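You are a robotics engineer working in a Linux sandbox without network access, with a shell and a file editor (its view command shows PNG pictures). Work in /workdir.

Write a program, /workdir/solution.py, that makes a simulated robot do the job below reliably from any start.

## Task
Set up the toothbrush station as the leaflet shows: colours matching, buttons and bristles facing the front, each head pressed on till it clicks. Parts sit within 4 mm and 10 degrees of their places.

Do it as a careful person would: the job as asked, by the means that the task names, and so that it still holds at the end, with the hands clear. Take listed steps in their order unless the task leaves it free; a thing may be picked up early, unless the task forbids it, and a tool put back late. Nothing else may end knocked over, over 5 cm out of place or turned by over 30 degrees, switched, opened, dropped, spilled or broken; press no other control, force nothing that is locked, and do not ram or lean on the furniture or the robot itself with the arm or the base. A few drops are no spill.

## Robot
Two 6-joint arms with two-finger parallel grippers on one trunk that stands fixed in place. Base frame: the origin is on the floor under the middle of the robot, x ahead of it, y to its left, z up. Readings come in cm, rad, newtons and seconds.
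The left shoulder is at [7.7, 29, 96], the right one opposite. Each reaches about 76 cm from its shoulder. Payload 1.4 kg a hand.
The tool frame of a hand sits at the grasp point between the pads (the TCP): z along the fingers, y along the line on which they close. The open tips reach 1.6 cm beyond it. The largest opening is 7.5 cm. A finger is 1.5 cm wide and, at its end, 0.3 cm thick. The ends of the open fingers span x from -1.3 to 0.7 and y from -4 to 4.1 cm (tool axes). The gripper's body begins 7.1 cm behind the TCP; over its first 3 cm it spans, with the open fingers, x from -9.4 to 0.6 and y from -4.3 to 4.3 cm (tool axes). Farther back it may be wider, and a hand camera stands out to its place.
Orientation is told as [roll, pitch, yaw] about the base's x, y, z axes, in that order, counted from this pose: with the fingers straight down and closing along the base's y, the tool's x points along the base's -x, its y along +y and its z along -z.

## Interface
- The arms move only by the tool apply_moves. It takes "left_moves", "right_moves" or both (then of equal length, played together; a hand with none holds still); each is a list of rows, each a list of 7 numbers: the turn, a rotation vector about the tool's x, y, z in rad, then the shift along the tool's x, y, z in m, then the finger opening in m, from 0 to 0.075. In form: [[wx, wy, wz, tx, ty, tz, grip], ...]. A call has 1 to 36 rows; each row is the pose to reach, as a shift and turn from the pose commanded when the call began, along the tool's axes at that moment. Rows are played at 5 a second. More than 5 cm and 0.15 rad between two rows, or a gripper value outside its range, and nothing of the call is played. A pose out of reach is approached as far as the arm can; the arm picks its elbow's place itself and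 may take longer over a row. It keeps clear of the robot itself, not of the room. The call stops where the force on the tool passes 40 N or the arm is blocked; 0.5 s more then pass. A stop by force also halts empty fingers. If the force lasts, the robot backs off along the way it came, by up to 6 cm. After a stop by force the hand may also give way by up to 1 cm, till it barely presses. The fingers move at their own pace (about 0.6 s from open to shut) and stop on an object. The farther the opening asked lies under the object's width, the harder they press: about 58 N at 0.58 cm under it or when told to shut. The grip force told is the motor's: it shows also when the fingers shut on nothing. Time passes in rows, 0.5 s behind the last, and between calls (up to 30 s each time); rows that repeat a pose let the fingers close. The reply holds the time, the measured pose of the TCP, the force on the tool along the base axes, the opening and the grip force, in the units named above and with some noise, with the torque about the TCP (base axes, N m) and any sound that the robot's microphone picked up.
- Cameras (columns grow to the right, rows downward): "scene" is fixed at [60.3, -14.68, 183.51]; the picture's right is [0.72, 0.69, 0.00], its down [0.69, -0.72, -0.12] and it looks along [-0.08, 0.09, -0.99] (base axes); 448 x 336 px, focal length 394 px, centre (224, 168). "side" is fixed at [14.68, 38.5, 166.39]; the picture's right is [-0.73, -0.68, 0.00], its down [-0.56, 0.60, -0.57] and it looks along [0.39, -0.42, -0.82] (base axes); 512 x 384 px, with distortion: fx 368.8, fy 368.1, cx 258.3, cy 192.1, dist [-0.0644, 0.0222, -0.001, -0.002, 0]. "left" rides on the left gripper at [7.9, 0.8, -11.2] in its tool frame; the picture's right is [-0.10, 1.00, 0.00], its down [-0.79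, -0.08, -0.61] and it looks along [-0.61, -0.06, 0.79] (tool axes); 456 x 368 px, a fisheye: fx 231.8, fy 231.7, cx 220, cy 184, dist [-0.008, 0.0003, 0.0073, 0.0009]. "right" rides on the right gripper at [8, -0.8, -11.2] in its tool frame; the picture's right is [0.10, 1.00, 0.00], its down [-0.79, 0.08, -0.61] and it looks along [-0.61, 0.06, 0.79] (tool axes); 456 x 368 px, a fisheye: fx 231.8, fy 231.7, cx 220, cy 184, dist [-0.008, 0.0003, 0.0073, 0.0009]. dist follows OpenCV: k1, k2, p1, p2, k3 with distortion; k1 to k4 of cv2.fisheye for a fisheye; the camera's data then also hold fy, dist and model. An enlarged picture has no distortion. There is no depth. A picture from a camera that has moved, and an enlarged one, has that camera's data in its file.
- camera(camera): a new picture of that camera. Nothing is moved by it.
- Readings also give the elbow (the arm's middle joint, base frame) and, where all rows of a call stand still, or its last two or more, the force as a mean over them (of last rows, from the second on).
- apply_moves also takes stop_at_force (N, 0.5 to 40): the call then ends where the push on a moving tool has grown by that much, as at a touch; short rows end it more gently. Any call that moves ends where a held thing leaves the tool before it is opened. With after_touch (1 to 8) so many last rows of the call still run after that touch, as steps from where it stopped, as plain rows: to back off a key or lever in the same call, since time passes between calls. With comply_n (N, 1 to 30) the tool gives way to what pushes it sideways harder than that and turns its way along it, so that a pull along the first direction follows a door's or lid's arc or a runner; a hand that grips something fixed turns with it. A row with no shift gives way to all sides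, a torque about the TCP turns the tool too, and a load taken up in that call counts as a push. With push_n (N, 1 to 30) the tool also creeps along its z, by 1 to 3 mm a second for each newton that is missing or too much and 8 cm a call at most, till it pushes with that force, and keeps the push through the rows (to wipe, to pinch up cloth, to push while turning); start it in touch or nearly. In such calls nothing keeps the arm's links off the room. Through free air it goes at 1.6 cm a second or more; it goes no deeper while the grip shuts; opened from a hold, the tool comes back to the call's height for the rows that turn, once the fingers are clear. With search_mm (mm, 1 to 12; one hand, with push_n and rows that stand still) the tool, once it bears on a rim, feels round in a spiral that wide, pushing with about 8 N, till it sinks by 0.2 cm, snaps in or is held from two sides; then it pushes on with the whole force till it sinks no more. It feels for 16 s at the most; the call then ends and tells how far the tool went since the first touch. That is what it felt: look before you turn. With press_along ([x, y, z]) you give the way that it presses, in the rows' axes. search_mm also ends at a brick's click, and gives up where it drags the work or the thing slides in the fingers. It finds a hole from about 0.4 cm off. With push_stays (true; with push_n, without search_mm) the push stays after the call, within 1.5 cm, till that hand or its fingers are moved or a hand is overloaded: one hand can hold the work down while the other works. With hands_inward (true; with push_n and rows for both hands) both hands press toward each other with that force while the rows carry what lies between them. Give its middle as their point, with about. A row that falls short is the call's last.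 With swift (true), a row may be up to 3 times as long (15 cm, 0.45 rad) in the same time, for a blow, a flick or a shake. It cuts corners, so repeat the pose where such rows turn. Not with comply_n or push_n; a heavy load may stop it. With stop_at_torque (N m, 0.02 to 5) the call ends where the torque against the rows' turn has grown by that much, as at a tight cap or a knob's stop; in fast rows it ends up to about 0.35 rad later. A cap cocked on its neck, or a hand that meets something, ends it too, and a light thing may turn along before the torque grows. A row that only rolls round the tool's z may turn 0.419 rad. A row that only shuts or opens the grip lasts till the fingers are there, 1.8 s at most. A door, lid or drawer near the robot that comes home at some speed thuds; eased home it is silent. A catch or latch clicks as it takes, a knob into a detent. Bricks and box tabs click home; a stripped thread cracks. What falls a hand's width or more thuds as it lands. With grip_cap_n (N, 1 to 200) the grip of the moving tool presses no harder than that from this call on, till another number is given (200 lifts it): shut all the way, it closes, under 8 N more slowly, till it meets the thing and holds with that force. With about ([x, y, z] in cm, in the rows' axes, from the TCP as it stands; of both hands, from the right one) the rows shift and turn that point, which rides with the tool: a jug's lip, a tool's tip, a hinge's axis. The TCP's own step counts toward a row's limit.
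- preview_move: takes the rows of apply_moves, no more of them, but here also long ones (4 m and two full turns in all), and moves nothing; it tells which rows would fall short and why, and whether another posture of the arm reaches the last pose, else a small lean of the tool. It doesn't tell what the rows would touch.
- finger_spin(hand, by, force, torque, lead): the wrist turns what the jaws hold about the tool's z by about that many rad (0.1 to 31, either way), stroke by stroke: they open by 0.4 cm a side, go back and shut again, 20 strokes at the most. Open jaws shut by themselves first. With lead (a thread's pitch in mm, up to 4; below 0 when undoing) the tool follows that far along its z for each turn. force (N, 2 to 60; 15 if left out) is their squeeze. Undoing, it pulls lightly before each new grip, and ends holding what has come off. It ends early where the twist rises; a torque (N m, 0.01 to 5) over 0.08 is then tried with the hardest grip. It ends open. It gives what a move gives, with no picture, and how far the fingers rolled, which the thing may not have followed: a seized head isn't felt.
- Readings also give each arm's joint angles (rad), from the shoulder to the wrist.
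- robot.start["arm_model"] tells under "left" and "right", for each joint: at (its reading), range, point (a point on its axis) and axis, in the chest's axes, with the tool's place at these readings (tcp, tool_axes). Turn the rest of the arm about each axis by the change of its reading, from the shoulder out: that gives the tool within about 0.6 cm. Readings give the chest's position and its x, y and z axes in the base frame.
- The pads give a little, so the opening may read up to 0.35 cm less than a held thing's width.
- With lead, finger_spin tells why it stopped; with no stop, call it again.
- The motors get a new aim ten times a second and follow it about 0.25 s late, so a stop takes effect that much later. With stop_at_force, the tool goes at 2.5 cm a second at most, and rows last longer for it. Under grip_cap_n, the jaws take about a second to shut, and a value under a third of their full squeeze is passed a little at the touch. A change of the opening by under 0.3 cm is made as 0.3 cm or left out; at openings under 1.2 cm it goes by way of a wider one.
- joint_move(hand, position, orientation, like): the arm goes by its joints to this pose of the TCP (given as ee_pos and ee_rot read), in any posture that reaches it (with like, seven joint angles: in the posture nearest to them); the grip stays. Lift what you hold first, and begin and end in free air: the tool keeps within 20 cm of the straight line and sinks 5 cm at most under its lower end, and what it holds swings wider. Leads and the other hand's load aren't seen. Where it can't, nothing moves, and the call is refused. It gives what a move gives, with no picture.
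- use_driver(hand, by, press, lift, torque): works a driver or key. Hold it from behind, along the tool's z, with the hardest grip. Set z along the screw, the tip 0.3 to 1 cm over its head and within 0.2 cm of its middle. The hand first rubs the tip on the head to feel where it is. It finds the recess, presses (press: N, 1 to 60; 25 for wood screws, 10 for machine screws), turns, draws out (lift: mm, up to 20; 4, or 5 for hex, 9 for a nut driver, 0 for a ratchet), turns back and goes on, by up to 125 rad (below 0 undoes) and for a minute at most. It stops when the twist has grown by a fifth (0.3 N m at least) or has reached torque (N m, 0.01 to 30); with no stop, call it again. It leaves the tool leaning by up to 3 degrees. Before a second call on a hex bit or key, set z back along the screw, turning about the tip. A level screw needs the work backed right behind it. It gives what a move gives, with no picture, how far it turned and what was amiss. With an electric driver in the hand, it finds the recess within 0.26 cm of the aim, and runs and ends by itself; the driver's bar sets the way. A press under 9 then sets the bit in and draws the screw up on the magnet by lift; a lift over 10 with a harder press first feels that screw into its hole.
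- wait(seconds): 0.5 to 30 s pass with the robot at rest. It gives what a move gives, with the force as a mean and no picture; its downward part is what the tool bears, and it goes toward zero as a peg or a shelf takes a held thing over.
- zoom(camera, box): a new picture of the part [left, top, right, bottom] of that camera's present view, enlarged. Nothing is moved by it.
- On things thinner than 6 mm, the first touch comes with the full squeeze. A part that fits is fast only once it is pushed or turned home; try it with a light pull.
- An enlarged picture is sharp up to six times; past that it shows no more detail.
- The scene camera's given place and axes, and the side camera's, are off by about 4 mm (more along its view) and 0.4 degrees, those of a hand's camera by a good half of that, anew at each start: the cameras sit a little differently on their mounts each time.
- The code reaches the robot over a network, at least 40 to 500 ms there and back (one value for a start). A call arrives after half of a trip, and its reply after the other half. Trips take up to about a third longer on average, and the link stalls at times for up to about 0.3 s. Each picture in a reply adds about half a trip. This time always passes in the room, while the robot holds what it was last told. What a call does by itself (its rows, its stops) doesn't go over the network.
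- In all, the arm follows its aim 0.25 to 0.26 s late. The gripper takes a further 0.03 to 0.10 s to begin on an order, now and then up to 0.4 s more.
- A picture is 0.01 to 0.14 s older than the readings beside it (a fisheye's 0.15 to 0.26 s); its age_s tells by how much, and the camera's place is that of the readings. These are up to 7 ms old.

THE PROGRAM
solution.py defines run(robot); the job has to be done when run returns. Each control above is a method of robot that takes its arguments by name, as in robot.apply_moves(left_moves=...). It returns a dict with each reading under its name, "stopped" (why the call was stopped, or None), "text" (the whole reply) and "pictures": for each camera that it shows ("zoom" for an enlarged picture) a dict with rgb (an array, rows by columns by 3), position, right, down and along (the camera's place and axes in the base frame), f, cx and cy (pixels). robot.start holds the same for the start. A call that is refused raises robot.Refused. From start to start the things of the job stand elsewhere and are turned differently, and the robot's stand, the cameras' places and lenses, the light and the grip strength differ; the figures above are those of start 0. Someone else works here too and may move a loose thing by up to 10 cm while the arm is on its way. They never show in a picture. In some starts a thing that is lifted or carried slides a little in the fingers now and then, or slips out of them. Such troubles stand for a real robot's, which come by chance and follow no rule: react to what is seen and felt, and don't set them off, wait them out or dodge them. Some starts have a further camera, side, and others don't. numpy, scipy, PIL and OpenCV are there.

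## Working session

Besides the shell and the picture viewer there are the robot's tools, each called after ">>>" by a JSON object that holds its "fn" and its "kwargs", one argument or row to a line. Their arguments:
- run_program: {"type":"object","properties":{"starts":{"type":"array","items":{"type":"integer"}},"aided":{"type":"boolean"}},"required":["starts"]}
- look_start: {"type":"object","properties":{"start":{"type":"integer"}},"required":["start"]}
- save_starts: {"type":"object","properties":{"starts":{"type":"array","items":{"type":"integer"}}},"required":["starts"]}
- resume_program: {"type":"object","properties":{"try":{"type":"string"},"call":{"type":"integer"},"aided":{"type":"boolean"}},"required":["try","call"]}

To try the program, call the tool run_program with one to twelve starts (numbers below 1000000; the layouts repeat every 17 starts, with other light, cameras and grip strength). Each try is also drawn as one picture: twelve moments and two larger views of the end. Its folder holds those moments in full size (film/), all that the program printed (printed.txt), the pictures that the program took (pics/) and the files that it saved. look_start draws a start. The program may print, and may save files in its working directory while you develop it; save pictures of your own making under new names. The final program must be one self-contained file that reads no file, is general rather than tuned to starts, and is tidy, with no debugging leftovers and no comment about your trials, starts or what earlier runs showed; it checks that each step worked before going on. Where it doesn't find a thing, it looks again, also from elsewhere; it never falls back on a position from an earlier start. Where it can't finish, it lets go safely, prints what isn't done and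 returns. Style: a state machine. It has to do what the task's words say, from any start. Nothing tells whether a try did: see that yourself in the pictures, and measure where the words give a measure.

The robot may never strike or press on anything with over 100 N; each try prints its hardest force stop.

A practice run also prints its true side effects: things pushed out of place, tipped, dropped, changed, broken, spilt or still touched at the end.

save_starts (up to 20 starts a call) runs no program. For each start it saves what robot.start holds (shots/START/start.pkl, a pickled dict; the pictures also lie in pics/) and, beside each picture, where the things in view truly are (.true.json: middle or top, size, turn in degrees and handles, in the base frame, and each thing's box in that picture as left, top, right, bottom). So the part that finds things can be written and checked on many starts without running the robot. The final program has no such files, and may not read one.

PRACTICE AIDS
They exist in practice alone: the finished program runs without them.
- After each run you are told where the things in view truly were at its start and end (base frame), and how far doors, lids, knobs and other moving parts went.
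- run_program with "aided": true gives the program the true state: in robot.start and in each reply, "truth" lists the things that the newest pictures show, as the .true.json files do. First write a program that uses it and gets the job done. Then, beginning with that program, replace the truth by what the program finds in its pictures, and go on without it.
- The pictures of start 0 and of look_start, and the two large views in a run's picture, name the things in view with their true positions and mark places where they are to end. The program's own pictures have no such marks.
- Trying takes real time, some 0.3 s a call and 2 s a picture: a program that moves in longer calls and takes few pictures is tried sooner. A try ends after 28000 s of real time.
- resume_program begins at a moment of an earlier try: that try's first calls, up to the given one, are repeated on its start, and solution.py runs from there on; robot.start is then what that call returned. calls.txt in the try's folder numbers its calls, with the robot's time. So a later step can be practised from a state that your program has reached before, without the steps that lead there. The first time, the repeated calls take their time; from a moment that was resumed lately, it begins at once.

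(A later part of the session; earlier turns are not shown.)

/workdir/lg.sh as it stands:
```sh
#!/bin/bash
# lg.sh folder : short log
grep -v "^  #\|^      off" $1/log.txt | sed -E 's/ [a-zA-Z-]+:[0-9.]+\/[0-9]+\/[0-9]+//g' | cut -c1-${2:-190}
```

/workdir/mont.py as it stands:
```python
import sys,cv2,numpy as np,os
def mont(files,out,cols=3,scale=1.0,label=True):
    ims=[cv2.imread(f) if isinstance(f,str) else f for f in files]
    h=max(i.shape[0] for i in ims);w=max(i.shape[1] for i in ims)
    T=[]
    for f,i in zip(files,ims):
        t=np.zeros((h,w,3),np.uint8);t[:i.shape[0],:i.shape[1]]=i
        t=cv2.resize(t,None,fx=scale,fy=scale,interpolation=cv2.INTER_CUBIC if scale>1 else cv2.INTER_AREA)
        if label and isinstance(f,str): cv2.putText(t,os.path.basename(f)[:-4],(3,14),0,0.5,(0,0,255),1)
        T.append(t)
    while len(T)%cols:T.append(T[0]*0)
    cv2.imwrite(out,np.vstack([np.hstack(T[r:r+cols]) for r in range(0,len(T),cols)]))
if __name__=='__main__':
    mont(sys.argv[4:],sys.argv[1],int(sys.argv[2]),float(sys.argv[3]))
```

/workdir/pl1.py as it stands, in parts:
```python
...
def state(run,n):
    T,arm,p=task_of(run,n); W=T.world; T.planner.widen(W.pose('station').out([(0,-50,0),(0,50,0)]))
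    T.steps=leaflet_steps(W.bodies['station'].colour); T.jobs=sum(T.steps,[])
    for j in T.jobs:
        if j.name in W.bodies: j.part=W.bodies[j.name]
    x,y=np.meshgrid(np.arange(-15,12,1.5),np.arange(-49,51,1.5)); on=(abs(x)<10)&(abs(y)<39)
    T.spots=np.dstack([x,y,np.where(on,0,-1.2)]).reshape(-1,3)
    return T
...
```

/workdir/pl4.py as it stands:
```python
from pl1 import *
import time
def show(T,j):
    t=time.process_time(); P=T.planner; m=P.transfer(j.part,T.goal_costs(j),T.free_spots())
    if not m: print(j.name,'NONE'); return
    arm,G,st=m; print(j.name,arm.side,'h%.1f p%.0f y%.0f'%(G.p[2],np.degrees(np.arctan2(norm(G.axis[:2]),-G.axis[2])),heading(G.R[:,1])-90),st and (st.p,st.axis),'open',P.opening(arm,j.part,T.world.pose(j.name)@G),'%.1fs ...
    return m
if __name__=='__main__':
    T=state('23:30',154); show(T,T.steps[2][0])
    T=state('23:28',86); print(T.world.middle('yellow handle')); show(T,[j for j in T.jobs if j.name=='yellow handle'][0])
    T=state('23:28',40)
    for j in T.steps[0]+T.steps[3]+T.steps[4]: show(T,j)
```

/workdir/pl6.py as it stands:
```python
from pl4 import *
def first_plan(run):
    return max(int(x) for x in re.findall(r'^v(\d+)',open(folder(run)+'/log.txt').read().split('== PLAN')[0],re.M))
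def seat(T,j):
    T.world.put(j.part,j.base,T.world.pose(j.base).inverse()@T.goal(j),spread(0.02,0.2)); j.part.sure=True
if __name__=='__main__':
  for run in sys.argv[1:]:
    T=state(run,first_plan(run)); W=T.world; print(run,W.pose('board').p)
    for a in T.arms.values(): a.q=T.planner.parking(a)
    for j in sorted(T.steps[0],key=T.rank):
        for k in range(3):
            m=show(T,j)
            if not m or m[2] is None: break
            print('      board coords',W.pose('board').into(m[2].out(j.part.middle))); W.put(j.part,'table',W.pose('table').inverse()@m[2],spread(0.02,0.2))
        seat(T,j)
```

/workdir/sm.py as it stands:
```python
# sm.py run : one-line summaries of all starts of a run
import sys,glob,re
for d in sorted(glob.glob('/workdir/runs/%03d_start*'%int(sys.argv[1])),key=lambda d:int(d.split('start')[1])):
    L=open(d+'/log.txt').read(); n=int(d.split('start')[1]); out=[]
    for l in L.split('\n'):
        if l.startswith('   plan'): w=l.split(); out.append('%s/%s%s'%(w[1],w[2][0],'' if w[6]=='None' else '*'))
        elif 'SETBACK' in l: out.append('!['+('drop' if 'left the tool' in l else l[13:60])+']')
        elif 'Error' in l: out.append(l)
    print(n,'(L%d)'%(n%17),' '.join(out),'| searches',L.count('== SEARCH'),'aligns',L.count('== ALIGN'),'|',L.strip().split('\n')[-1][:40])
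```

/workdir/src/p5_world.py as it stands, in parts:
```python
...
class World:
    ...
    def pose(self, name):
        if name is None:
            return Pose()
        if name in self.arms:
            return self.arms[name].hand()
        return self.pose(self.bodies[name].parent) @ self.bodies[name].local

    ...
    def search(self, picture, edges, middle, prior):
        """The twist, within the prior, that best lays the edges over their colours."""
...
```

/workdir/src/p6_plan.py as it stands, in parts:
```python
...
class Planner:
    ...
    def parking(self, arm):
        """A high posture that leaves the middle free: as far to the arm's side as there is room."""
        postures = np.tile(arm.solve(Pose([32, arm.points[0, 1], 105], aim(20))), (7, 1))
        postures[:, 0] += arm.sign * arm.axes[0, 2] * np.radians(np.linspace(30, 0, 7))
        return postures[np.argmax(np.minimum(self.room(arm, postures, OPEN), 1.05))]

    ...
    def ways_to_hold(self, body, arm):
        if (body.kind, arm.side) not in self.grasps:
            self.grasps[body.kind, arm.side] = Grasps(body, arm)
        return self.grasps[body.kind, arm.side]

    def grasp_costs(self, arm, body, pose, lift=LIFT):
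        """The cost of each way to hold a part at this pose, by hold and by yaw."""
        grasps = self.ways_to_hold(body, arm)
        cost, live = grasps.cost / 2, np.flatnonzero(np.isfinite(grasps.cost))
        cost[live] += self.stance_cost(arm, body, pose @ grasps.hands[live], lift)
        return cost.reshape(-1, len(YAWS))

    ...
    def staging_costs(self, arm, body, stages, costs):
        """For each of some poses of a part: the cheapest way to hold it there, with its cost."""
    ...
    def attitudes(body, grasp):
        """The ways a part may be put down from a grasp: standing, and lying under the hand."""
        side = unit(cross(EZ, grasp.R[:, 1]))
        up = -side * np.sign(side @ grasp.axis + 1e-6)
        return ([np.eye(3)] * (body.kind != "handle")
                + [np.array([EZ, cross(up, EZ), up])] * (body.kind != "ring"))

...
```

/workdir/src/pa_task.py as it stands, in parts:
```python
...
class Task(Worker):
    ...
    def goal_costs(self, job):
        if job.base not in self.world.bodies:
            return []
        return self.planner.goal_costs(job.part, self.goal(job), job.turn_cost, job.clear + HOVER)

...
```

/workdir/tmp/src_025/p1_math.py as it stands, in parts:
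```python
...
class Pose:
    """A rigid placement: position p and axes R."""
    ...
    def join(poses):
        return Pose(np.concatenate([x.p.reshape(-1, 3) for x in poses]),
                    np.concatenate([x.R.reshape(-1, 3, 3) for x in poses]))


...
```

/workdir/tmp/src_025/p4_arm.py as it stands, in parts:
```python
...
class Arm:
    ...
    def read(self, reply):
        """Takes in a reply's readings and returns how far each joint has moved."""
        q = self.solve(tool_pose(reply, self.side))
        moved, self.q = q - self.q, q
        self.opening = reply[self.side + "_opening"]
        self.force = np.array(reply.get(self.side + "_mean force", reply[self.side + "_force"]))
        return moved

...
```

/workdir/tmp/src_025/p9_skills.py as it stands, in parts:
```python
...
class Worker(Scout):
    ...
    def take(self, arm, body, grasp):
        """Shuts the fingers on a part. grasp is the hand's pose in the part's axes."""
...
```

```bash
cd /workdir; python3 sm.py 26; for s in 0 5 10 11 7; do echo "--- $s"; grep "INJECTED\|   plan" runs/026_start$s/log.txt | cut -c1-150 | tail -9; done
```

```text
0 (L0) pH/l* ![drop] pH/l* ![drop] | searches 24 aligns 0 | real 534.9773316383362 cpu 138.365896143
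1 (L1) pH/l tH/l yH/l ring-t/l ring-y/l ![drop] ring-y/r ![drop] ring-y/r ring-p/l ![drop] ring-p/l head-t/l ![drop] head-t/r ![drop] head-t/l* ![drop] head-t/l head-p/l ![drop] head-p/r* ![drop] head-p/r head-y/r timer/r beaker/r* beaker/r | searches 41 aligns 13 | real 1431.758905172348 cpu 335.715802422
3 (L3) pH/l ![drop] pH/l* pH/r ![drop] ![the right arm did not get where it was sent] pH/l tH/l ![drop] tH/l ![a move was out of the left arm's reach] tH/l yH/l ring-t/l ring-y/l ring-p/l ![drop] | searches 33 aligns 8 | real 1035.3981773853302 cpu 223.09154833
5 (L5) pH/l ![drop] tH/l ![drop] tH/l* ![drop] yH/l tH/l | searches 29 aligns 3 | real 724.3068473339081 cpu 177.036619884
7 (L7) pH/l tH/l yH/l ring-t/l ![drop] ring-t/r ring-y/r ring-p/r ![drop] ring-p/r* ring-p/r head-t/r head-p/r ![drop] head-p/r pH/r head-y/r pH/r timer/r ![drop] ![drop] | searches 43 aligns 10 | real 1327.008577823639 cpu 240.681274735
8 (L8) pH/l* ![drop] pH/r tH/l* ![drop] ![drop] tH/r* tH/l tH/l yH/l* yH/l ring-t/r ![drop] ring-t/l tH/l tH/l ring-y/r ![drop] ring-p/r ring-y/r head-t/r head-p/r ![drop] head-y/r ![drop] head-y/r | searches 49 aligns 15 | real 1752.3614888191223 cpu 407.26852739
10 (L10) pH/l ![drop] tH/l yH/l | searches 22 aligns 2 | real 572.2805750370026 cpu 130.46813893
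11 (L11) pH/l* pH/l ![drop] pH/l ![drop] pH/l pH/l tH/l* ![drop] tH/l ![drop] tH/l ![drop] tH/l yH/l* ![drop] | searches 31 aligns 3 | real 728.5022678375244 cpu 190.879833437
--- 0
   plan pH left h6.2 p110 y0 (array([29.45, 41.05, 75.05]), array([1.  , 0.01, 0.  ]))
   INJECTED pH at [51.6  20.46 78.91] [ 1.    0.01 -0.01]
   plan pH left h5.3 p95 y-10 (array([28.3 , 40.43, 75.14]), array([1.  , 0.01, 0.  ]))
   INJECTED pH at [40.95 37.76 82.12] [1.   0.01 0.01]
--- 5
   plan pH left h4.7 p65 y10 None
   INJECTED pH at [42.44 26.08 85.53] [0.91 0.01 0.42]
   plan tH left h4.7 p65 y20 None
   INJECTED tH at [42.44 26.61 88.16] [ 0.59 -0.01  0.8 ]
   plan tH left h6.3 p105 y80 (array([47.83,  3.96, 76.5 ]), array([0.14, 0.99, 0.  ]))
   INJECTED tH at [48.77 13.12 82.65] [ 0.25  0.97 -0.03]
   plan yH left h5.5 p70 y10 None
   plan tH left h5.0 p50 y0 None
--- 10
   plan pH left h5.5 p75 y10 None
   INJECTED pH at [47.56 19.83 85.79] [ 0.88 -0.    0.48]
   plan tH left h5.6 p75 y20 None
   plan yH left h5.6 p75 y10 None
--- 11
   plan tH left h5.3 p95 y0 (array([28.75, 55.68, 75.21]), array([1.  , 0.01, 0.  ]))
   INJECTED tH at [38.   55.55 78.86] [1.   0.02 0.01]
   plan tH left h5.5 p70 y10 None
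   INJECTED tH at [43.51 48.99 83.93] [0.93 0.04 0.36]
   plan tH left h6.6 p70 y10 None
   INJECTED tH at [42.56 48.78 83.81] [0.94 0.02 0.34]
   plan tH left h6.6 p70 y10 None
   plan yH left h5.3 p95 y0 (array([57.84, 29.14, 76.49]), array([-0.27,  0.96,  0.  ]))
   INJECTED yH at [55.04 38.06 82.45] [-0.05  1.   -0.02]
--- 7
   plan head-t right h2.0 p40 y20 None
   plan head-p right h2.9 p35 y10 None
   INJECTED head-p at [ 51.77 -19.14  85.74] [0.03 0.   1.  ]
   plan head-p right h2.9 p35 y10 None
   plan pH right h5.5 p70 y0 None
   plan head-y right h2.5 p25 y10 None
   plan pH right h5.5 p70 y0 None
   plan timer right h6.1 p50 y-130 None
   INJECTED timer at [47.63 -5.07 83.99] [ 0.01 -0.01  1.  ]
```

```bash
cd /workdir; ./lg.sh runs/026_start10 170 | awk '/INJECTED/{f=1} f' | grep -v "station:" | head -70
```

```text
   INJECTED pH at [47.56 19.83 85.79] [ 0.88 -0.    0.48]
!!!! SETBACK injected: the held thing left the tool
== RECOVER #106 pH cpu53 real228
== SEARCH #110 pH cpu53 real231
    pH False [46.34 20.68 76.93] [1.   0.01 0.  ] [-0.01  0.54  0.84]
== SEARCH #128 pH cpu58 real251
v048 #131 l f401 hand 0.12 0.28 *pH:0.97/1/122 pH d[ 0.2 -2.1 -3.5] T[0 0 1] yaw -88/-179 tilt 91/90
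v049 #134 l f414 hand 0.07 0.09 *pH:0.96/1/128 pH d[-0.1  0.6 -0.3] T[0 0 1] yaw 89/-179 tilt 91/90
v050 #138 r f447 hand 0.16 0.27 *pH:0.98/2/114 pH d[-0.3 -0.4 -0.2] T[0 0 1] yaw 91/-179 tilt 90/90
    pH True [46.32 20.5  76.55] [ 1.    0.01 -0.01] [-0.01  0.95  0.32]
== PLAN #138  cpu63 real268
   plan tH left h5.6 p75 y20 None
== FETCH #138 tH cpu65 real273
v051 #142 l f448 hand 0.07 0.14 *tH:1.00/1/229 tH d[ 0. -0.  0.] T[0 0 0] yaw -90/0 tilt 90/90
v052 #146 l f375 hand 0.11 0.15 *tH:0.86/1/147 tH d[0. 0. 0.] T[0 0 0] yaw -90/0 tilt 90/90
v053 #153 l f403 hand 0.02 0.03 *tH:0.92/1/105 tH d[0.4 0.2 0. ] T[0 0 0] yaw -95/0 tilt 90/90
   held [-0.74 -0.25  5.6 ] planned [-0.75 -0.27  5.61] [ 0.2  -0.43 -1.81]
== CARRY #153 tH cpu66 real286
== ALIGN #155 tH cpu67 real290
   misfit [0.15 3.1  0.56] [-0.02  1.5  30.99] doubt 0.44  True
== INSERT #158 tH cpu68 real295
   misfit [0.18 0.04 0.32] [0.73 1.61 0.41] doubt 0.87  True
== RELEASE #182 tH cpu68 real311
   misfit [0.08 0.04 0.08] [0.79 0.06 0.37] doubt 0.73  True
== PLAN #188  cpu68 real317
   plan yH left h5.6 p75 y10 None
== FETCH #188 yH cpu70 real320
v058 #192 l f440 hand 0.18 0.14 *yH:0.98/1/230 yH d[ 0. -0.  0.] T[-1  0  0] yaw -92/0 tilt 90/90
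v059 #196 l f369 hand 0.20 0.13 *yH:0.96/3/179 yH d[-0.  0.  0.] T[-1  0  0] yaw -91/0 tilt 90/90
v060 #203 l f404 hand 0.03 0.09 *yH:0.96/1/123 yH d[0.4 0.1 0.1] T[ 0 -1  1] yaw -95/0 tilt 90/90
   held [-0.78 -0.12  5.66] planned [-0.79 -0.14  5.61] [ 0.05 -0.37 -0.36]
== CARRY #203 yH cpu72 real338
== ALIGN #205 yH cpu75 real352
   misfit [0.27 3.08 0.45] [ 2.44 -1.09 30.78] doubt 0.33  True
== INSERT #212 yH cpu77 real360
   misfit [0.16 0.01 0.34] [0.64 1.43 0.07] doubt 0.67  True
== RELEASE #226 yH cpu77 real372
   misfit [0.11 0.05 0.1 ] [ 1.04 -0.19  0.45] doubt 0.50  True
== PLAN #232  cpu78 real378
== SEARCH #232 pH cpu78 real380
v067 #236 l f471 hand 0.12 0.11 *pH:0.99/0/114 pH d[ 0.1 -0.5  1.1] T[ 0 -1  2] yaw -88/-179 tilt 90/90
v068 #239 l f414 hand 0.08 0.10 *pH:0.94/1/127 pH d[-0.1  0.7 -1.1] T[0 0 1] yaw 91/-179 tilt 90/90
v069 #243 r f438 hand 0.11 0.15 *pH:0.97/2/71 pH d[ 0.  -0.2 -0.3] T[0 0 0] yaw 91/-179 tilt 90/90
    pH True [46.29 20.51 76.64] [ 1.    0.01 -0.  ] [-0.01  0.99  0.17]
== PLAN #243  cpu84 real403
== PLAN #243  cpu85 real404
== PLAN #243  cpu86 real405
== SEARCH #243 pH cpu87 real406
    pH False [46.68  9.13 84.46] [0. 0. 1.] [ 1.  0. -0.]
== SEARCH #243 pH cpu87 real406
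v070 #247 l f396 hand 0.12 0.12 *pH:0.05/3/149 pH d[ 0. -0. -0.] T[-1 51  0] yaw -0/-1 tilt 0/0
v071 #250 l f360 hand 0.11 0.09 *pH:0.12/2/42 pH d[ 0. -0. -0.] T[-1 51  0] yaw -0/-1 tilt 0/0
    pH False [43.37 20.57 77.03] [-1.    0.01  0.  ] [-0.01 -0.6  -0.8 ]
== SEARCH #268 pH cpu93 real442
v080 #271 l f417 hand 0.20 0.38 *pH:0.96/5/123 pH d[28.4 -0.1 -2.5] T[0 0 2] yaw -81/-179 tilt 91/90
v081 #274 l f479 hand 0.14 0.26 *pH:0.99/1/131 pH d[ 0.2 -0.7 -0.7] T[0 0 1] yaw -88/-179 tilt 90/90
v082 #278 r f622 hand 0.12 0.10 *pH:0.99/0/93 pH d[-0.2 -0.3 -0.4] T[ 0 -1  1] yaw -89/-179 tilt 90/90
    pH True [46.06 20.49 76.66] [1.   0.01 0.  ] [ 0.01 -0.39  0.92]
== PLAN #278  cpu98 real461
== SEARCH #278 pH cpu99 real462
v083 #282 l f417 hand 0.12 0.09 *pH:0.95/0/124 pH d[ 0.6  0.6 -0.5] T[0 0 0] yaw 87/-179 tilt 91/90
v084 #285 l f474 hand 0.10 0.12 *pH:0.98/2/127 pH d[-0.2 -0.2  0.4] T[0 0 1] yaw 90/-179 tilt 90/90
v085 #289 r f650 hand 0.11 0.09 *pH:0.96/1/153 pH d[-0.4  0.2 -0.2] T[0 0 1] yaw -89/-179 tilt 90/90
    pH True [46.06 20.55 76.63] [ 1.    0.02 -0.  ] [ 0.01 -0.43  0.9 ]
== PLAN #289  cpu104 real480
== PLAN #289  cpu106 real481
== PLAN #289  cpu107 real483
== SEARCH #289 pH cpu108 real486
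    pH False [46.52  9.16 84.43] [0. 0. 1.] [ 1.  0. -0.]
== SEARCH #289 pH cpu108 real486
```

```bash
cd /workdir; cat src/p2_shapes.py | sed -n 165,307p; python3 mont.py tmp/m.png 3 0.8 runs/026_start10/v067.jpg runs/026_start10/v068.jpg runs/026_start10/v069.jpg
```

```text
        return self.corners

    def hides(self, points, eye, margin):
        way = eye - points
        way = np.where(abs(way) < 1e-9, 1e-9, way)
        margin = min(margin, -0.05)
        a, b = (self.low - margin - points) / way, (self.high + margin - points) / way
        first, last = np.minimum(a, b).max(1), np.maximum(a, b).min(1)
        return np.minimum(last, 1) > np.maximum(first, 0)

    def distance(self, points):
        d = np.maximum(self.low - points, points - self.high)
        return norm(np.maximum(d, 0)) + np.minimum(d.max(-1), 0)


class Print:
    """Edges on a surface, given by make(eye, step), which are seen from the side that it faces."""

    solid = False

    def __init__(self, make, facing):
        self.make, self.facing = make, facing

    def edges(self, eye, step):
        found = self.make(eye, step)
        return found[unit(eye - found.place) @ self.facing > 0.35]


def disc_edge(pose, radius, colour, step, inward=False):
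    e, tangent = round_about(radius, step)
    return Edges(radius * e, tangent, -e if inward else e, colour).placed(pose)


# The kit's dimensions. A part's origin is the middle of its foot, its z axis points up when
# it stands in its place, and its button or its bristles face its -x. The station's origin is
# the middle of its top, and its front faces its -x.
COLOURS = ("teal", "pink", "yellow")
SOCKETS = [np.array([0.6, y, 0.0]) for y in (10.4, 5.2, 0.0)]
WELLS = {"timer": np.array([0.6, -4.6, 0.0]), "beaker": np.array([0.6, -10.05, 0.0])}
WELL_DEPTH = 2.0
STATION_HEIGHT, BOARD_HEIGHT, BOARD_HALF = 3.0, 1.2, (10, 39)
SHOULDER, COLLAR_TOP, SHAFT_TIP = 13.5, 14.3, 16.3
SEAT_HEIGHT = {"ring": SHOULDER, "head": COLLAR_TOP}
LENGTH = {"handle": SHAFT_TIP, "ring": 0.8, "head": 7.34, "timer": 8.6, "beaker": 8.8}
WIDTH = {"handle": 2.6, "ring": 2.09, "head": 1.44, "timer": 2.2, "beaker": 5.6}
FACED = ("handle", "head")
FRONT = swing(EZ, -EX)


def handle_shape(c):
    def panel(eye, step):
        ends = [straight_edge([-1.29, -0.65, z], [-1.29, 0.65, z], inward, c, step)
                for z, inward in ((4.22, EZ), (10.04, -EZ))]
        sides = [straight_edge([x, y, 4.22], [x, y, 10.04], -np.sign(y) * EY, c, step)
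                 for y in (-0.65, 0.65) for x in [-1.13 if y * (eye[1] - y) > 0 else -1.32]
                 if np.sign(y) * eye[1] > 0.5 * eye[0]]
        button = disc_edge(Pose([-1.34, 0, 8.82], FRONT), 0.46, "white", step / 2, inward=True)
        return Edges.join(ends + sides + [button])

    def off_panel(points, _):
        return (points[:, 0] > -0.8) | (abs(points[:, 2] - 7.13) > 3.1)
    return [Lathe([(0, 0, c), (0, 1.17, c), (0.13, 1.3, c), (10.6, 1.3, c), (13.4, 1.06, c),
                   (SHOULDER, 0.96, c), (SHOULDER, 0.6, "pale"), (14.2, 0.6, "pale"),
                   (COLLAR_TOP, 0.5, "pale"), (COLLAR_TOP, 0.195, "any"), (SHAFT_TIP, 0.195, "any"),
                   (SHAFT_TIP, 0, None)], plain=off_panel),
            Print(panel, -EX), Block([-1.45, -0.3, 8.4], [-1.2, 0.3, 9.3])]


def ring_shape(c):
    return [Lathe([(0, 0, c), (0, 0.92, c), (0.12, 1.045, c), (0.68, 1.045, c), (0.8, 0.92, c), (0.8, 0, None)])]


def head_shape(c):
    def tuft(_, step):
        return disc_edge(Pose([-1.1, 0, 6.68], FRONT), 0.4, "tuft", step / 2)
    return [Lathe([(0, 0, c), (0, 0.67, c), (0.05, 0.72, c), (2.2, 0.72, c), (5.0, 0.345, c),
                   (6.3, 0.345, None), (6.3, 0, None)]),
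            Lathe([(-0.32, 0, c), (-0.32, 0.51, c), (-0.17, 0.66, c), (0.27, 0.66, None), (0.27, 0.6, c),
                   (1.13, 0.6, None), (1.13, 0, None)], Pose([0, 0, 6.68], FRONT)),
            Print(tuft, -EX)]


def marks_of(kind, colour):
    """Points on a part's surface, with its normals, whose look tells which way the part faces."""
    if kind == "handle":
        angle, z = combinations(np.r_[-15, 0, 15, 45:316:18], np.arange(4.7, 8.2, 0.8))
        outward = -yawed(angle)[..., 0]
        return Edges(1.31 * outward + along(z, EZ), EZ, outward, np.where(angle < 30, "pale", colour))
    if kind == "head":
        around = round_about(0.6, 0.25)[0]
        sides = [Edges(r * around + z * EZ, EZ, around, look) for z, r, look in (
            (0, 0.67, "smooth"), (0.5, 0.61, "rough"), (0.7, 0.61, "rough"), (0.9, 0.61, "rough"))]
        ends = [Edges(r * around[::k] + z * EZ, EX, np.sign(z) * EZ, look)
                for z, look in ((-0.33, "smooth"), (1.14, "rough")) for r, k in ((0.12, 5), (0.35, 2))]
        return Edges.join(sides + ends).placed(Pose([0, 0, 6.68], FRONT))
    return Edges.join([])


def timer_shape(c):
    return [Lathe([(0, 0, "any"), (0, 0.98, c), (0.12, 1.1, c), (1.08, 1.1, c), (1.2, 1.0, None), (7.4, 1.0, c),
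                   (7.52, 1.1, c), (8.48, 1.1, c), (8.6, 0.98, "any"), (8.6, 0, None)])]


def beaker_shape(c):
    def mouth(_, step):
        return disc_edge(Pose([0, 0, 8.76]), 2.56, "any", step, inward=True)
    return [Lathe([(0, 0, c), (0, 2.5, c), (0.1, 2.6, c), (8.72, 2.8, c), (8.8, 2.72, c), (8.8, 0, None)]),
            Print(mouth, EZ)]


def station_shape(colours):
    liners = [Lathe([(0, 0, c), (0, 1.8, c), (0.1, 1.8, c), (0.1, 0, None)], Pose(at), False, from_above)
              for at, c in zip(SOCKETS, colours)]
    return [Block([-4.4, -14, -STATION_HEIGHT], [4.4, 14, 0], "white")] + liners


def board_shape():
    cradles = [Block([x - 0.42, y - 1.72, 0], [x + 0.42, y + 1.72, 1.6])
               for x in (-6.2, 0.25) for y in (21.2, 27.4, 33.6)]
    pegs = [Lathe([(0, 0, None), (0, r, None), (height, r, None), (height, 0, None)], Pose([x, y, 0]))
            for x in (-6, 0, 6) for y, r, height in ((-18.5, 0.8, 0.9), (-25, 0.22, 1.8))]
    return [Block([-10, -39, -BOARD_HEIGHT], [10, 39, 0], "board", outline=True)] + cradles + pegs


def leaflet_shape():
    """The leaflet leans back. Its origin is the middle of its lower edge, and it faces its z."""
    return [Block([0, -21.5, -8], [29.7, 21.5, 0.3])]


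def fingers_shape(opening):
    """The outline of the fingers' ends as the hand's own camera sees them, in the tool's axes."""
    corners = np.array([(0.6, 0.68, -1), (0.52, 0.28, 1.6), (0.52, 0, 1.6), (-0.65, 0, 1.6), (-2.67, 0, -1)])
    corners, outward = corners + opening / 2 * EY, (EY, EZ, -EY, -EY)

    def outline(_, step):
        return Edges.join(straight_edge(a * mirror, b * mirror, out * mirror, "dark", step)
                          for a, b, out in zip(corners, corners[1:], outward) for mirror in ((1, 1, 1), (1, -1, 1)))
    return [Print(outline, -EZ)]


PART_SHAPES = {"handle": handle_shape, "ring": ring_shape, "head": head_shape,
               "timer": timer_shape, "beaker": beaker_shape}
LEAFLET_LEAN = turn(np.radians(-63) * EY)
```

View /workdir/tmp/m.png

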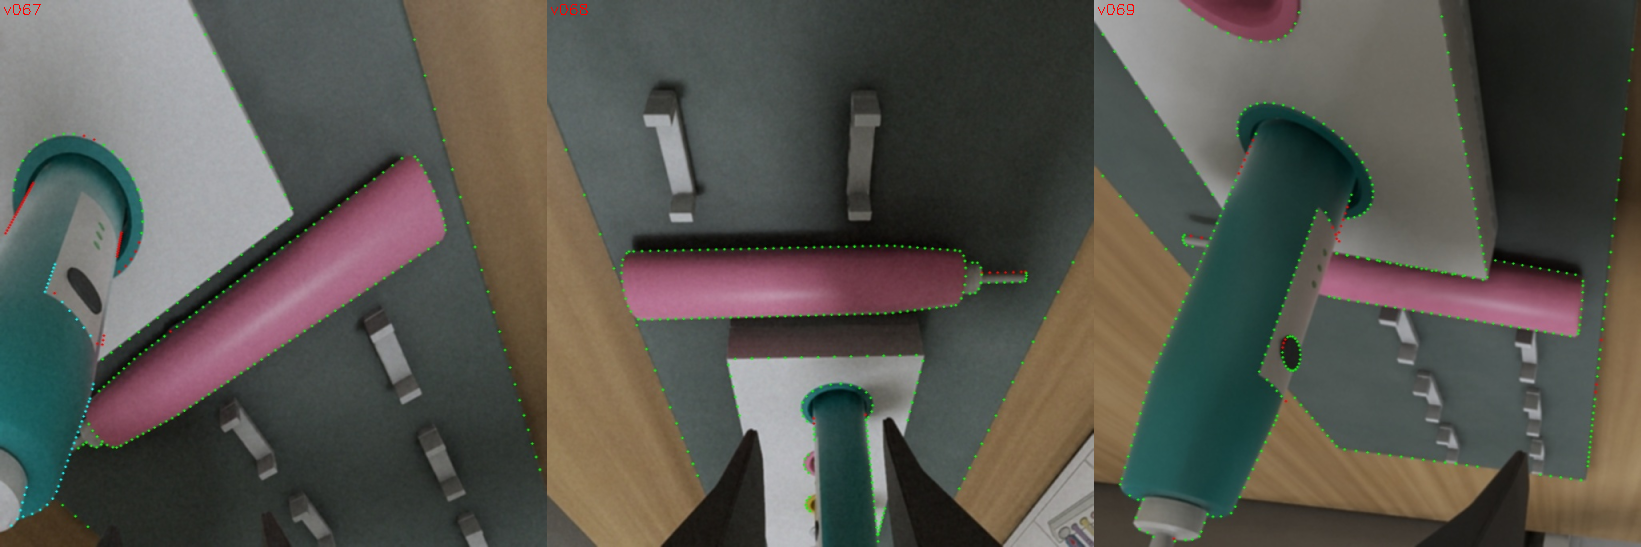

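```bash
cd /workdir; cat dstat.py | head -40; python3 dstat.py 2>&1 | tail -40
```

```text
import glob,re,sys,numpy as np
for d in sorted(glob.glob('/workdir/runs/0[12][0-9]_*')):
    if int(d.split('/')[-1][:3])<int(sys.argv[1]): continue
    L=open(d+'/log.txt').read()
    if 'stopped in row' not in L or 'left the tool; ' not in L: continue
    out=[]
    for seg in L.split('   plan ')[1:]:
        w=seg.split(); 
        if 'grip_cap_n' not in seg: continue
        m=re.search(r'planned \[([^\]]*)\]',seg); p=float(w[3][1:])
        dep='%.1f'%(np.hypot(*map(float,m.group(1).split()[:2]))/max(abs(np.sin(np.radians(p))),.05)) if m else '?'
        out.append('%s:%s%s%s'%(w[0],dep,'' if w[5]=='None' else '*',' DROP' if 'SETBACK stopped in row' in seg and 'left the tool; ' in seg else ' inj' if 'INJECTED' in seg else ''))
    print(d.split('/')[-1],' | '.join(out))
Traceback (most recent call last):
  File "/workdir/dstat.py", line 3, in <module>
    if int(d.split('/')[-1][:3])<int(sys.argv[1]): continue
                                     ~~~~~~~~^^^
IndexError: list index out of range
```

```bash
cd /workdir; cat > dstat2.py <<'EOF'
import glob,re,sys,numpy as np
for d in sorted(glob.glob('/workdir/runs/0[0-9][0-9]_*')):
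    if int(d.split('/')[-1][:3])<int(sys.argv[1]): continue
    try: L=open(d+'/log.txt').read().split('\n')
    except: continue
    st='';job='';prev=''
    for i,l in enumerate(L):
        if l.startswith('== '): st=l.split()[1]
        if l.startswith('   plan'): job=' '.join(l.split()[1:6])+('' if l.endswith('None') else '*')
        if l.startswith('  #') and 'STOP' in l and 'left the tool' in l+L[i+1] and 'INJ' not in L[i+1]:
            pos=re.search(r'\[([^\]]*)\] F',l).group(1); row=re.search(r'in row (\d+)',l).group(1); n=re.search(r' n(\d+) d([\d.]+)',l).groups()
            nxt=next((m.strip()[:75] for m in L[i:] if m.startswith('    '+job.split()[0]+' True')),'NOT FOUND')
            print(d.split('/')[-1],st,job,'row',row,'of',n,'at',pos,'->',nxt)
EOF
python3 dstat2.py 18
```

```text
020_start1 CARRY yH left h5.7 p75 y10 row 7 of ('29', '35.02') at 52.89 31.45 87.24 -> yH True [51.79 36.46 76.64] [ 1.   -0.02 -0.08] [-0.03  0.78 -0.62]
020_start1 STAGE yH left h6.3 p100 y-50* row 19 of ('19', '4.47') at 54.55 33.96 80.61 -> yH True [52.59 35.92 76.46] [0.01 1.   0.  ] [ 0.09 -0.   -1.  ]
020_start1 CARRY yH left h5.9 p65 y0 row 9 of ('20', '22.99') at 42.71 33.47 97.34 -> NOT FOUND
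021_start11 RECOVER head-t left h2.5 p30 y-20 row 1 of ('4', '0.00') at  45.89 -12.49  82.24 -> head-t True [ 50.16 -12.19  76.02] [ 0.96 -0.26 -0.06] [-0.05  0.04 -1.  ]
021_start11 CARRY head-t left h2.2 p65 y0 row 11 of ('24', '23.19') at 43.84 24.4  84.09 -> head-t True [42.76 24.06 75.76] [ 0.8   0.6  -0.03] [-0.02 -0.03 -1.  ]
021_start12 CARRY yH left h5.7 p75 y10 row 24 of ('29', '34.71') at 51.06  3.25 93.32 -> yH True [54.57 12.49 78.13] [-0.94  0.08  0.34] [-0.32 -0.57 -0.76]
021_start4 CARRY tH left h8.1 p60 y-10 row 9 of ('27', '22.11') at 38.45 21.87 83.42 -> tH True [40.07 28.18 75.24] [ 0.24 -0.97 -0.01] [-0.36 -0.09  0.93]
021_start4 CARRY tH left h5.9 p65 y-200 row 11 of ('23', '24.85') at 42.46 20.27 81.82 -> NOT FOUND
021_start7 CARRY head-t right h2.0 p40 y20 row 6 of ('21', '38.98') at  46.59 -20.83  87.2  -> head-t True [ 41.12 -23.14  76.06] [-0.82 -0.57 -0.05] [ 0.06  0.01 -1.  ]
023_start21 STAGE yH left h5.2 p100 y0* row 6 of ('15', '13.73') at 45.3  29.03 81.88 -> yH True [50.88 32.77 76.83] [ 1.  0. -0.] [-0.   -0.56 -0.83]
023_start21 FETCH tH left h5.2 p105 y0* row 7 of ('7', '3.43') at 50.01 26.44 80.55 -> tH True [51.97 26.72 77.06] [ 1. -0.  0.] [ 0.   -0.05 -1.  ]
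023_start22 CARRY tH left h5.8 p70 y20 row 5 of ('24', '19.33') at 38.49 34.44 85.08 -> tH True [38.2  35.19 77.51] [ 0.9  -0.43 -0.03] [-0.38 -0.78 -0.5 ]
023_start28 FETCH yH left h5.3 p95 y0* row 7 of ('7', '3.57') at 50.67 48.31 81.43 -> yH True [50.67 47.79 76.83] [1.   0.01 0.  ] [-0.    0.29 -0.96]
023_start28 FETCH yH left h5.2 p100 y30* row 6 of ('7', '3.84') at 59.17 38.51 81.25 -> yH True [58.24 41.48 76.46] [ 0.07  1.   -0.  ] [-0.24  0.01 -0.97]
023_start28 CARRY yH left h6.9 p70 y10 row 15 of ('31', '15.90') at 43.11  8.78 85.34 -> NOT FOUND
023_start30 CARRY head-t left h3.2 p50 y-50 row 6 of ('21', '38.81') at 42.92 -5.69 86.76 -> head-t True [ 45.93 -12.14  75.82] [ 0.94 -0.34  0.02] [-0.34 -0.94 -0.04]
024_start1 FETCH yH left h10.1 p80 y-200* row 6 of ('7', '3.56') at 52.25 33.07 80.46 -> yH True [49.84 31.65 76.8 ] [ 0.36  0.93 -0.01] [-0.71  0.28  0.65]
025_start42 FETCH yH right h7.3 p45 y10 row 7 of ('7', '3.23') at 42.33  0.44 79.53 -> yH True [41.29 -0.68 75.54] [ 0.38 -0.92 -0.01] [0.11 0.04 0.99]
025_start42 CARRY head-t right h2.5 p55 y70 row 9 of ('21', '39.26') at  51.74 -13.29  90.31 -> head-t True [ 49.96 -12.06  76.27] [ 0.08  1.   -0.01] [ 1.   -0.08 -0.03]
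026_start1 STAGE head-p right h1.1 p125 y0* row 10 of ('11', '17.15') at  41.13 -11.4   80.96 -> head-p True [45.79 -6.98 76.14] [ 0.99  0.16 -0.01] [ 0.16 -0.99  0.02]
026_start11 FETCH pH left h4.4 p65 y90 row 7 of ('7', '3.50') at 40.89 34.06 79.36 -> pH True [43.11 34.66 76.87] [0.95 0.24 0.19] [-0.19 -0.01  0.98]
026_start7 STAGE timer right h6.1 p50 y-130 row 7 of ('8', '7.52') at 42.24 -0.29 85.35 -> NOT FOUND
```

```bash
cd /workdir; cat > pl8.py <<'EOF'
from pl6 import *
run=sys.argv[1]; T=state(run,first_plan(run)); W=T.world; P=T.planner; B=W.pose('board')
for a in T.arms.values(): a.q=P.parking(a)
for j in sorted(T.steps[0],key=T.rank):
    b=j.part; leave=T.goal_costs(j); arm=T.arms['left']; take=P.grasp_costs(arm,b,W.pose(b.name))
    att=P.attitudes(b,P.ways_to_hold(b,arm).hands[take.argmin()])[0]
    xs=np.arange(-16,-10,1.0)
    for y in (16.4,16.9,17.3):
        st=B@Pose(np.c_[xs,y+0*xs,1.3+0*xs],att)
        first,ways=P.staging_costs(arm,b,st,take); second=np.min([P.staging_costs(a,b,st,l)[0] for a,l in zip(T.arms.values(),leave)],0)
        print(j.name,y,'first',first,'second',second)
    seat(T,j)
EOF
python3 pl8.py 26:0; python3 pl8.py 26:11
```

```text
pink handle 16.4 first [0.48 0.53 0.6  0.66 0.78 1.05] second [inf inf inf inf inf inf]
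pink handle 16.9 first [0.48 0.53 0.61 0.66 0.8  1.12] second [1.4 inf inf inf inf inf]
pink handle 17.3 first [0.48 0.53 0.61 0.75 0.85 0.75] second [inf inf inf inf inf inf]
teal handle 16.4 first [0.47 0.53 0.61 0.64 0.69  inf] second [1.44  inf  inf  inf  inf  inf]
teal handle 16.9 first [0.47 0.61 0.64 0.72 0.9  1.14] second [inf inf inf inf inf inf]
teal handle 17.3 first [0.48 0.58 0.61 0.69  inf 0.94] second [inf inf inf inf inf inf]
yellow handle 16.4 first [0.53 0.61 0.63 0.66 0.71 0.89] second [inf inf inf inf inf inf]
yellow handle 16.9 first [0.53 0.62 0.64 0.73 0.78 1.18] second [inf inf inf inf inf inf]
yellow handle 17.3 first [0.5  0.62 0.63 0.93 0.89 0.78] second [1.24  inf  inf  inf  inf  inf]
pink handle 16.4 first [0.49 0.54 0.62 0.67 0.77 1.06] second [inf inf inf inf inf inf]
pink handle 16.9 first [0.5  0.54 0.63 0.67 0.83 1.14] second [1.15  inf  inf  inf  inf  inf]
pink handle 17.3 first [0.49 0.55 0.63 0.76 0.9  0.86] second [inf inf inf inf inf inf]
teal handle 16.4 first [0.49 0.54 0.62 0.65 0.71  inf] second [inf inf inf inf inf inf]
teal handle 16.9 first [0.5  0.63 0.65 0.73 0.91 1.15] second [inf inf inf inf inf inf]
teal handle 17.3 first [0.49 0.59 0.62 0.71  inf 0.96] second [inf inf inf inf inf inf]
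yellow handle 16.4 first [0.5  0.57 0.66 0.68 1.02  inf] second [inf inf inf inf inf inf]
yellow handle 16.9 first [0.5  0.55 0.67 0.7  0.92 1.16] second [inf inf inf inf inf inf]
yellow handle 17.3 first [0.5  0.55 0.65 0.69 1.02 1.1 ] second [1.    inf 1.48 1.67  inf  inf]
```

```bash
cd /workdir; grep -v "^      off" runs/026_start3/log.txt | grep -B9 -A4 "did not get\|arm's reach" | cut -c1-260 | sed -E 's/ [a-zA-Z-]+:[0-9.]+\/[0-9]+\/[0-9]+//g'; sed -n 120,215p src/p4_arm.py
```

```text
  #208 t454 r n4 d0.76 g0.00  [43.22 19.   91.28] F [-2.  -2.  -0.3] op 2.48 29.9  {'head pan, tilt': [0.298, 1.11]} 
  #209 t455 r n1 d0.00 g0.00 {'seconds': 0.7} [43.21 19.   91.28] F [-2.3 -1.2 -1.9] op 2.48 29.5  {'head pan, tilt': [0.298, 1.11]} 
v067 #210 r f328 hand 0.09 0.14 *station:1.00/2/95 *pH:0.99/1/99 pH d[ 0.1 -0.8 -0. ] T[1 0 0] yaw -0/-1 tilt 1/1
v068 #211 l f407 hand 0.00 0.03 *station:0.95/1/191 *pH:0.98/1/133 pH d[ 0.2 -0.2 -0. ] T[ 1 -1  0] yaw -0/-1 tilt 1/1
   misfit [0.28 3.18 0.59] [ 2.7   0.66 31.85] doubt 0.29  True
== INSERT #211 pH cpu93 real403
  #212 t458 r n2 d0.24 g0.00  [43.13 19.   91.3 ] F [ 0.7  0.9 -0.4] op 2.48 29.2  {'head pan, tilt': [0.298, 1.11]} 
  #213 t460 r n2 d0.35 g0.00  [42.65 18.74 90.38] F [ 2.   0.7 -0.9] op 2.48 29.5  {'head pan, tilt': [0.298, 1.11]} 
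  #214 t461 r n2 d0.55 g0.00  [42.5  18.67 90.27] F [3.1 1.7 0.3] op 2.48 29.4  {'head pan, tilt': [0.298, 1.11]} 
!!!! SETBACK the right arm did not get where it was sent
== RECOVER #214 pH cpu93 real405
  #215 t463 l n4 d0.00 g3.80  [32.68 20.28 86.04] F [-0.4 -0.4 -1. ] op 3.8 0.0  {'head pan, tilt': [0.298, 1.11]} 
  #216 t466 l n9 d4.48 g3.80  [31.08 18.94 89.79] F [ 1.  -0.1 -1.9] op 3.8 0.1  {'head pan, tilt': [0.298, 1.11]} 
  #217 t467 r n4 d0.00 g0.00  [42.47 18.67 90.27] F [ 2.4  1.  -1.5] op 2.48 29.4  {'head pan, tilt': [0.298, 1.11]} 
--
  #368 t751 l n2 d0.46 g0.00  [42.55 24.91 83.54] F [1.3 0.  0.3] op 2.54 30.4  {'head pan, tilt': [0.298, 1.11]} 
  #369 t752 l n2 d0.25 g0.00  [42.53 24.94 83.19] F [ 0.2  0.8 -0.2] op 2.54 30.8  {'head pan, tilt': [0.298, 1.11]} 
  #370 t753 l n2 d0.36 g0.00  [42.59 24.83 82.91] F [-0.5  1.2  0.3] op 2.54 29.7  {'head pan, tilt': [0.298, 1.11]} 
  #371 t754 l n2 d0.17 g0.00  [42.54 24.77 82.71] F [0.4 1.5 2.3] op 2.54 30.3  {'head pan, tilt': [0.298, 1.11]} 
   misfit [0.25 0.07 0.96] [ 2.2  -1.24  0.75] doubt 1.11  True
== RELEASE #371 tH cpu123 real590
  #372 t756 l n2 d0.25 g0.00  [42.56 24.77 82.71] F [-0.7  0.6  2.7] op 2.52 30.0  {'head pan, tilt': [0.298, 1.11]} 
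  #373 t757 l n2 d0.00 g3.80 {'grip_cap_n': 200} [42.57 24.72 82.74] F [-0.6  0.1  0.7] op 3.82 0.1  {'head pan, tilt': [0.298, 1.11]} 
  #374 t759 l n7 d4.60 g3.80  [41.97 27.31 83.95] F [-0.6 -1.1  0.9] op 3.82 0.1  {'left hand out of reach, approached as far as the arm can': 'row 5 (row 5: joint 6 at its end (1 is at the shoulder); short by 1.1 cm and 0.0 rad)', 'head pan, tilt': [0.298, 1.
!!!! SETBACK a move was out of the left arm's reach
== RECOVER #374 tH cpu123 real593
  #375 t761 l n4 d0.00 g3.80  [41.84 27.27 83.88] F [-0.4  1.6 -0.6] op 3.82 0.0  {'head pan, tilt': [0.298, 1.11]} 
  #376 t763 l n9 d4.72 g3.80  [41.79 27.03 88.3 ] F [-0.7  0.9  0.1] op 3.82 0.2  {'head pan, tilt': [0.298, 1.11]} 
  #377 t765 r n4 d0.00 g3.80  [34.67 20.77 93.67] F [ 0.6 -0.6 -0.4] op 3.8 0.1  {'head pan, tilt': [0.298, 1.11]} 
        borne = np.triu(np.ones((6, 6))) * LINK_MASSES
        moment = borne @ middles - borne.sum(1)[:, None] * points
        return 0.098 * dot(axes, cross(moment, -EZ))

    def bear(self, point, force):
        """Notes the torques (N m) of a force on the tool, at a point given in the tool's axes."""
        tool, points, axes = self.chain(self.q + self.bent(self.q))
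        self.strain = dot(axes, cross(tool.out(point) - points, force @ self.foot().R)) / 100

    def bent(self, q):
        return self.errors[ZEROS] + self.errors[PLAY] + self.errors[SAG] * (self.weights(q) + self.strain)

    def foot(self):
        origin = Pose(self.points[0])
        return origin.nudged(self.errors[FOOT]) @ origin.inverse()

    def frames(self, q):
        """Where the tool and the joints truly are when the joints read q."""
        tool, points, _ = self.chain(q + self.bent(q))
        foot = self.foot()
        return (foot @ tool).nudged(self.errors[REST]), foot.out(points)

    def hand(self):
        return self.frames(self.q)[0]

    def hand_rates(self):
        """How the true tool pose changes with each error."""
        tool, points, axes = self.chain(self.q + self.bent(self.q))
        J = np.vstack([cross(axes, tool.p - points).T, axes.T])
        return np.hstack([lever(self.points[0], tool.p), J, J * (self.weights(self.q) + self.strain),
                          np.zeros((6, 6)), J, np.eye(6)])

    def eye_in_hand(self):
        return self.mount.nudged(self.errors[MOUNT])

    def joints_for(self, hand):
        """The readings at which the tool truly has this pose."""
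        q = self.solve(self.foot().inverse() @ hand.nudged(-self.errors[REST]))
        return q - self.bent(q - self.bent(q))

    def leeway(self, q):
        """How far (rad) a posture is from the joints' ends and from a straight elbow."""
        low, high = self.limits.T - (np.minimum(self.errors[ZEROS], 0), np.maximum(self.errors[ZEROS] + FOLD, 0))
        ends = np.minimum(q - low, high - q).min(-1)
        return np.minimum(ends, q[..., 2] - 0.42)

    def gripper_balls(self, opening):
        """The gripper as balls (x, y, z, radius) in the tool's axes; the last is the camera."""
        finger = FINGER_BALLS + (0, opening / 2, 0, 0)
        return np.vstack([finger, finger * (1, -1, 1, 1), PALM_BALLS,
                          STALK_BALLS + (0, self.mount.p[1], 0, 0)])

    @staticmethod
    def link_balls(joints):
        """The links as balls, from the shoulder to the wrist's motor: centres and radii."""
        foot, shoulder, elbow, wrist, centre, _ = np.moveaxis(joints, -2, 0)
        outward = unit(cross(cross(EZ, centre - foot), wrist - centre))
        centres = ([shoulder + k / 6 * (elbow - shoulder) for k in range(6)]
                   + [elbow + k / 7 * (wrist - elbow) for k in range(8)] + [centre + 6.3 * outward])
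        return np.stack(centres, -2), np.r_[[4.2] * 6, 5, 4.2, [3.6] * 5, 4.2, 4.1]

    def balls(self):
        """The whole arm as it stands: centres and radii."""
        (hand, joints), gripper = self.frames(self.q), self.gripper_balls(self.opening)
        centres, radii = self.link_balls(joints)
        return np.vstack([hand.out(gripper[:, :3]), centres]), np.r_[gripper[:, 3], radii]

    def hides(self, points, eye, margin=0.1):
        """Which points lie behind this arm, as the eye sees them."""
        centres, radii = self.balls()
        bulky = (radii > 0.65) & (norm(centres - eye) > 4)
        centres, way = centres[bulky] - eye, unit(points - eye)
        depth = way @ centres.T
        hidden = ((dot(centres, centres) - depth ** 2 < (radii[bulky] + 0.4) ** 2) & (depth > 0)
                  & (depth < norm(points - eye)[:, None])).any(1)
        hand = self.hand()
        way, eye = (points - eye) @ hand.R, hand.into(eye)
        for side in (-1, 1):
            normals = np.array([EX, EZ, [-0.8, 0, 0.6], -EZ, -side * EY, [0, side, 0.24]])
            limits = np.array([0.7, 1.6, 1.6, 7.1, -self.opening / 2, self.opening / 2 + 0.7])
            rate = way @ normals.T
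            t = (limits + margin - normals @ eye) / np.where(abs(rate) < 1e-9, 1e-9, rate)
            hidden |= np.where(rate < 0, t, 0).max(1) < np.where(rate >= 0, t, 1.03).min(1)
        return hidden

    def window(self, points):
        """The box in the fisheye picture whose enlargement shows these points."""
        at = (self.hand() @ self.eye_in_hand()).into(points)
        flat = np.clip(at[:, :2] / np.maximum(at[:, 2:], 1.0), (-1.2, -1.1), (1.2, 0.8))
        middle = (flat.min(0) + flat.max(0)) / 2
        half = np.maximum(np.ptp(flat, axis=0) / 2, 0.6 * max(np.ptp(flat, axis=0).max() / 2, 0.25))
        corners = middle + half * np.array([[(-1, -1), (-1, 1)], [(1, -1), (1, 1)]])
        radius = np.maximum(norm(corners), 1e-6)
        bent = along(self.lens["f"] * np.arctan(radius) / radius, corners) + (self.lens["cx"], self.lens["cy"])
        box = [bent[0, :, 0].max(), bent[:, 0, 1].max(), bent[1, :, 0].min(), bent[:, 1, 1].min()]
        return [int(round(v)) for v in np.clip(box, 0, self.lens["rgb"].shape[1::-1] * 2)]
```

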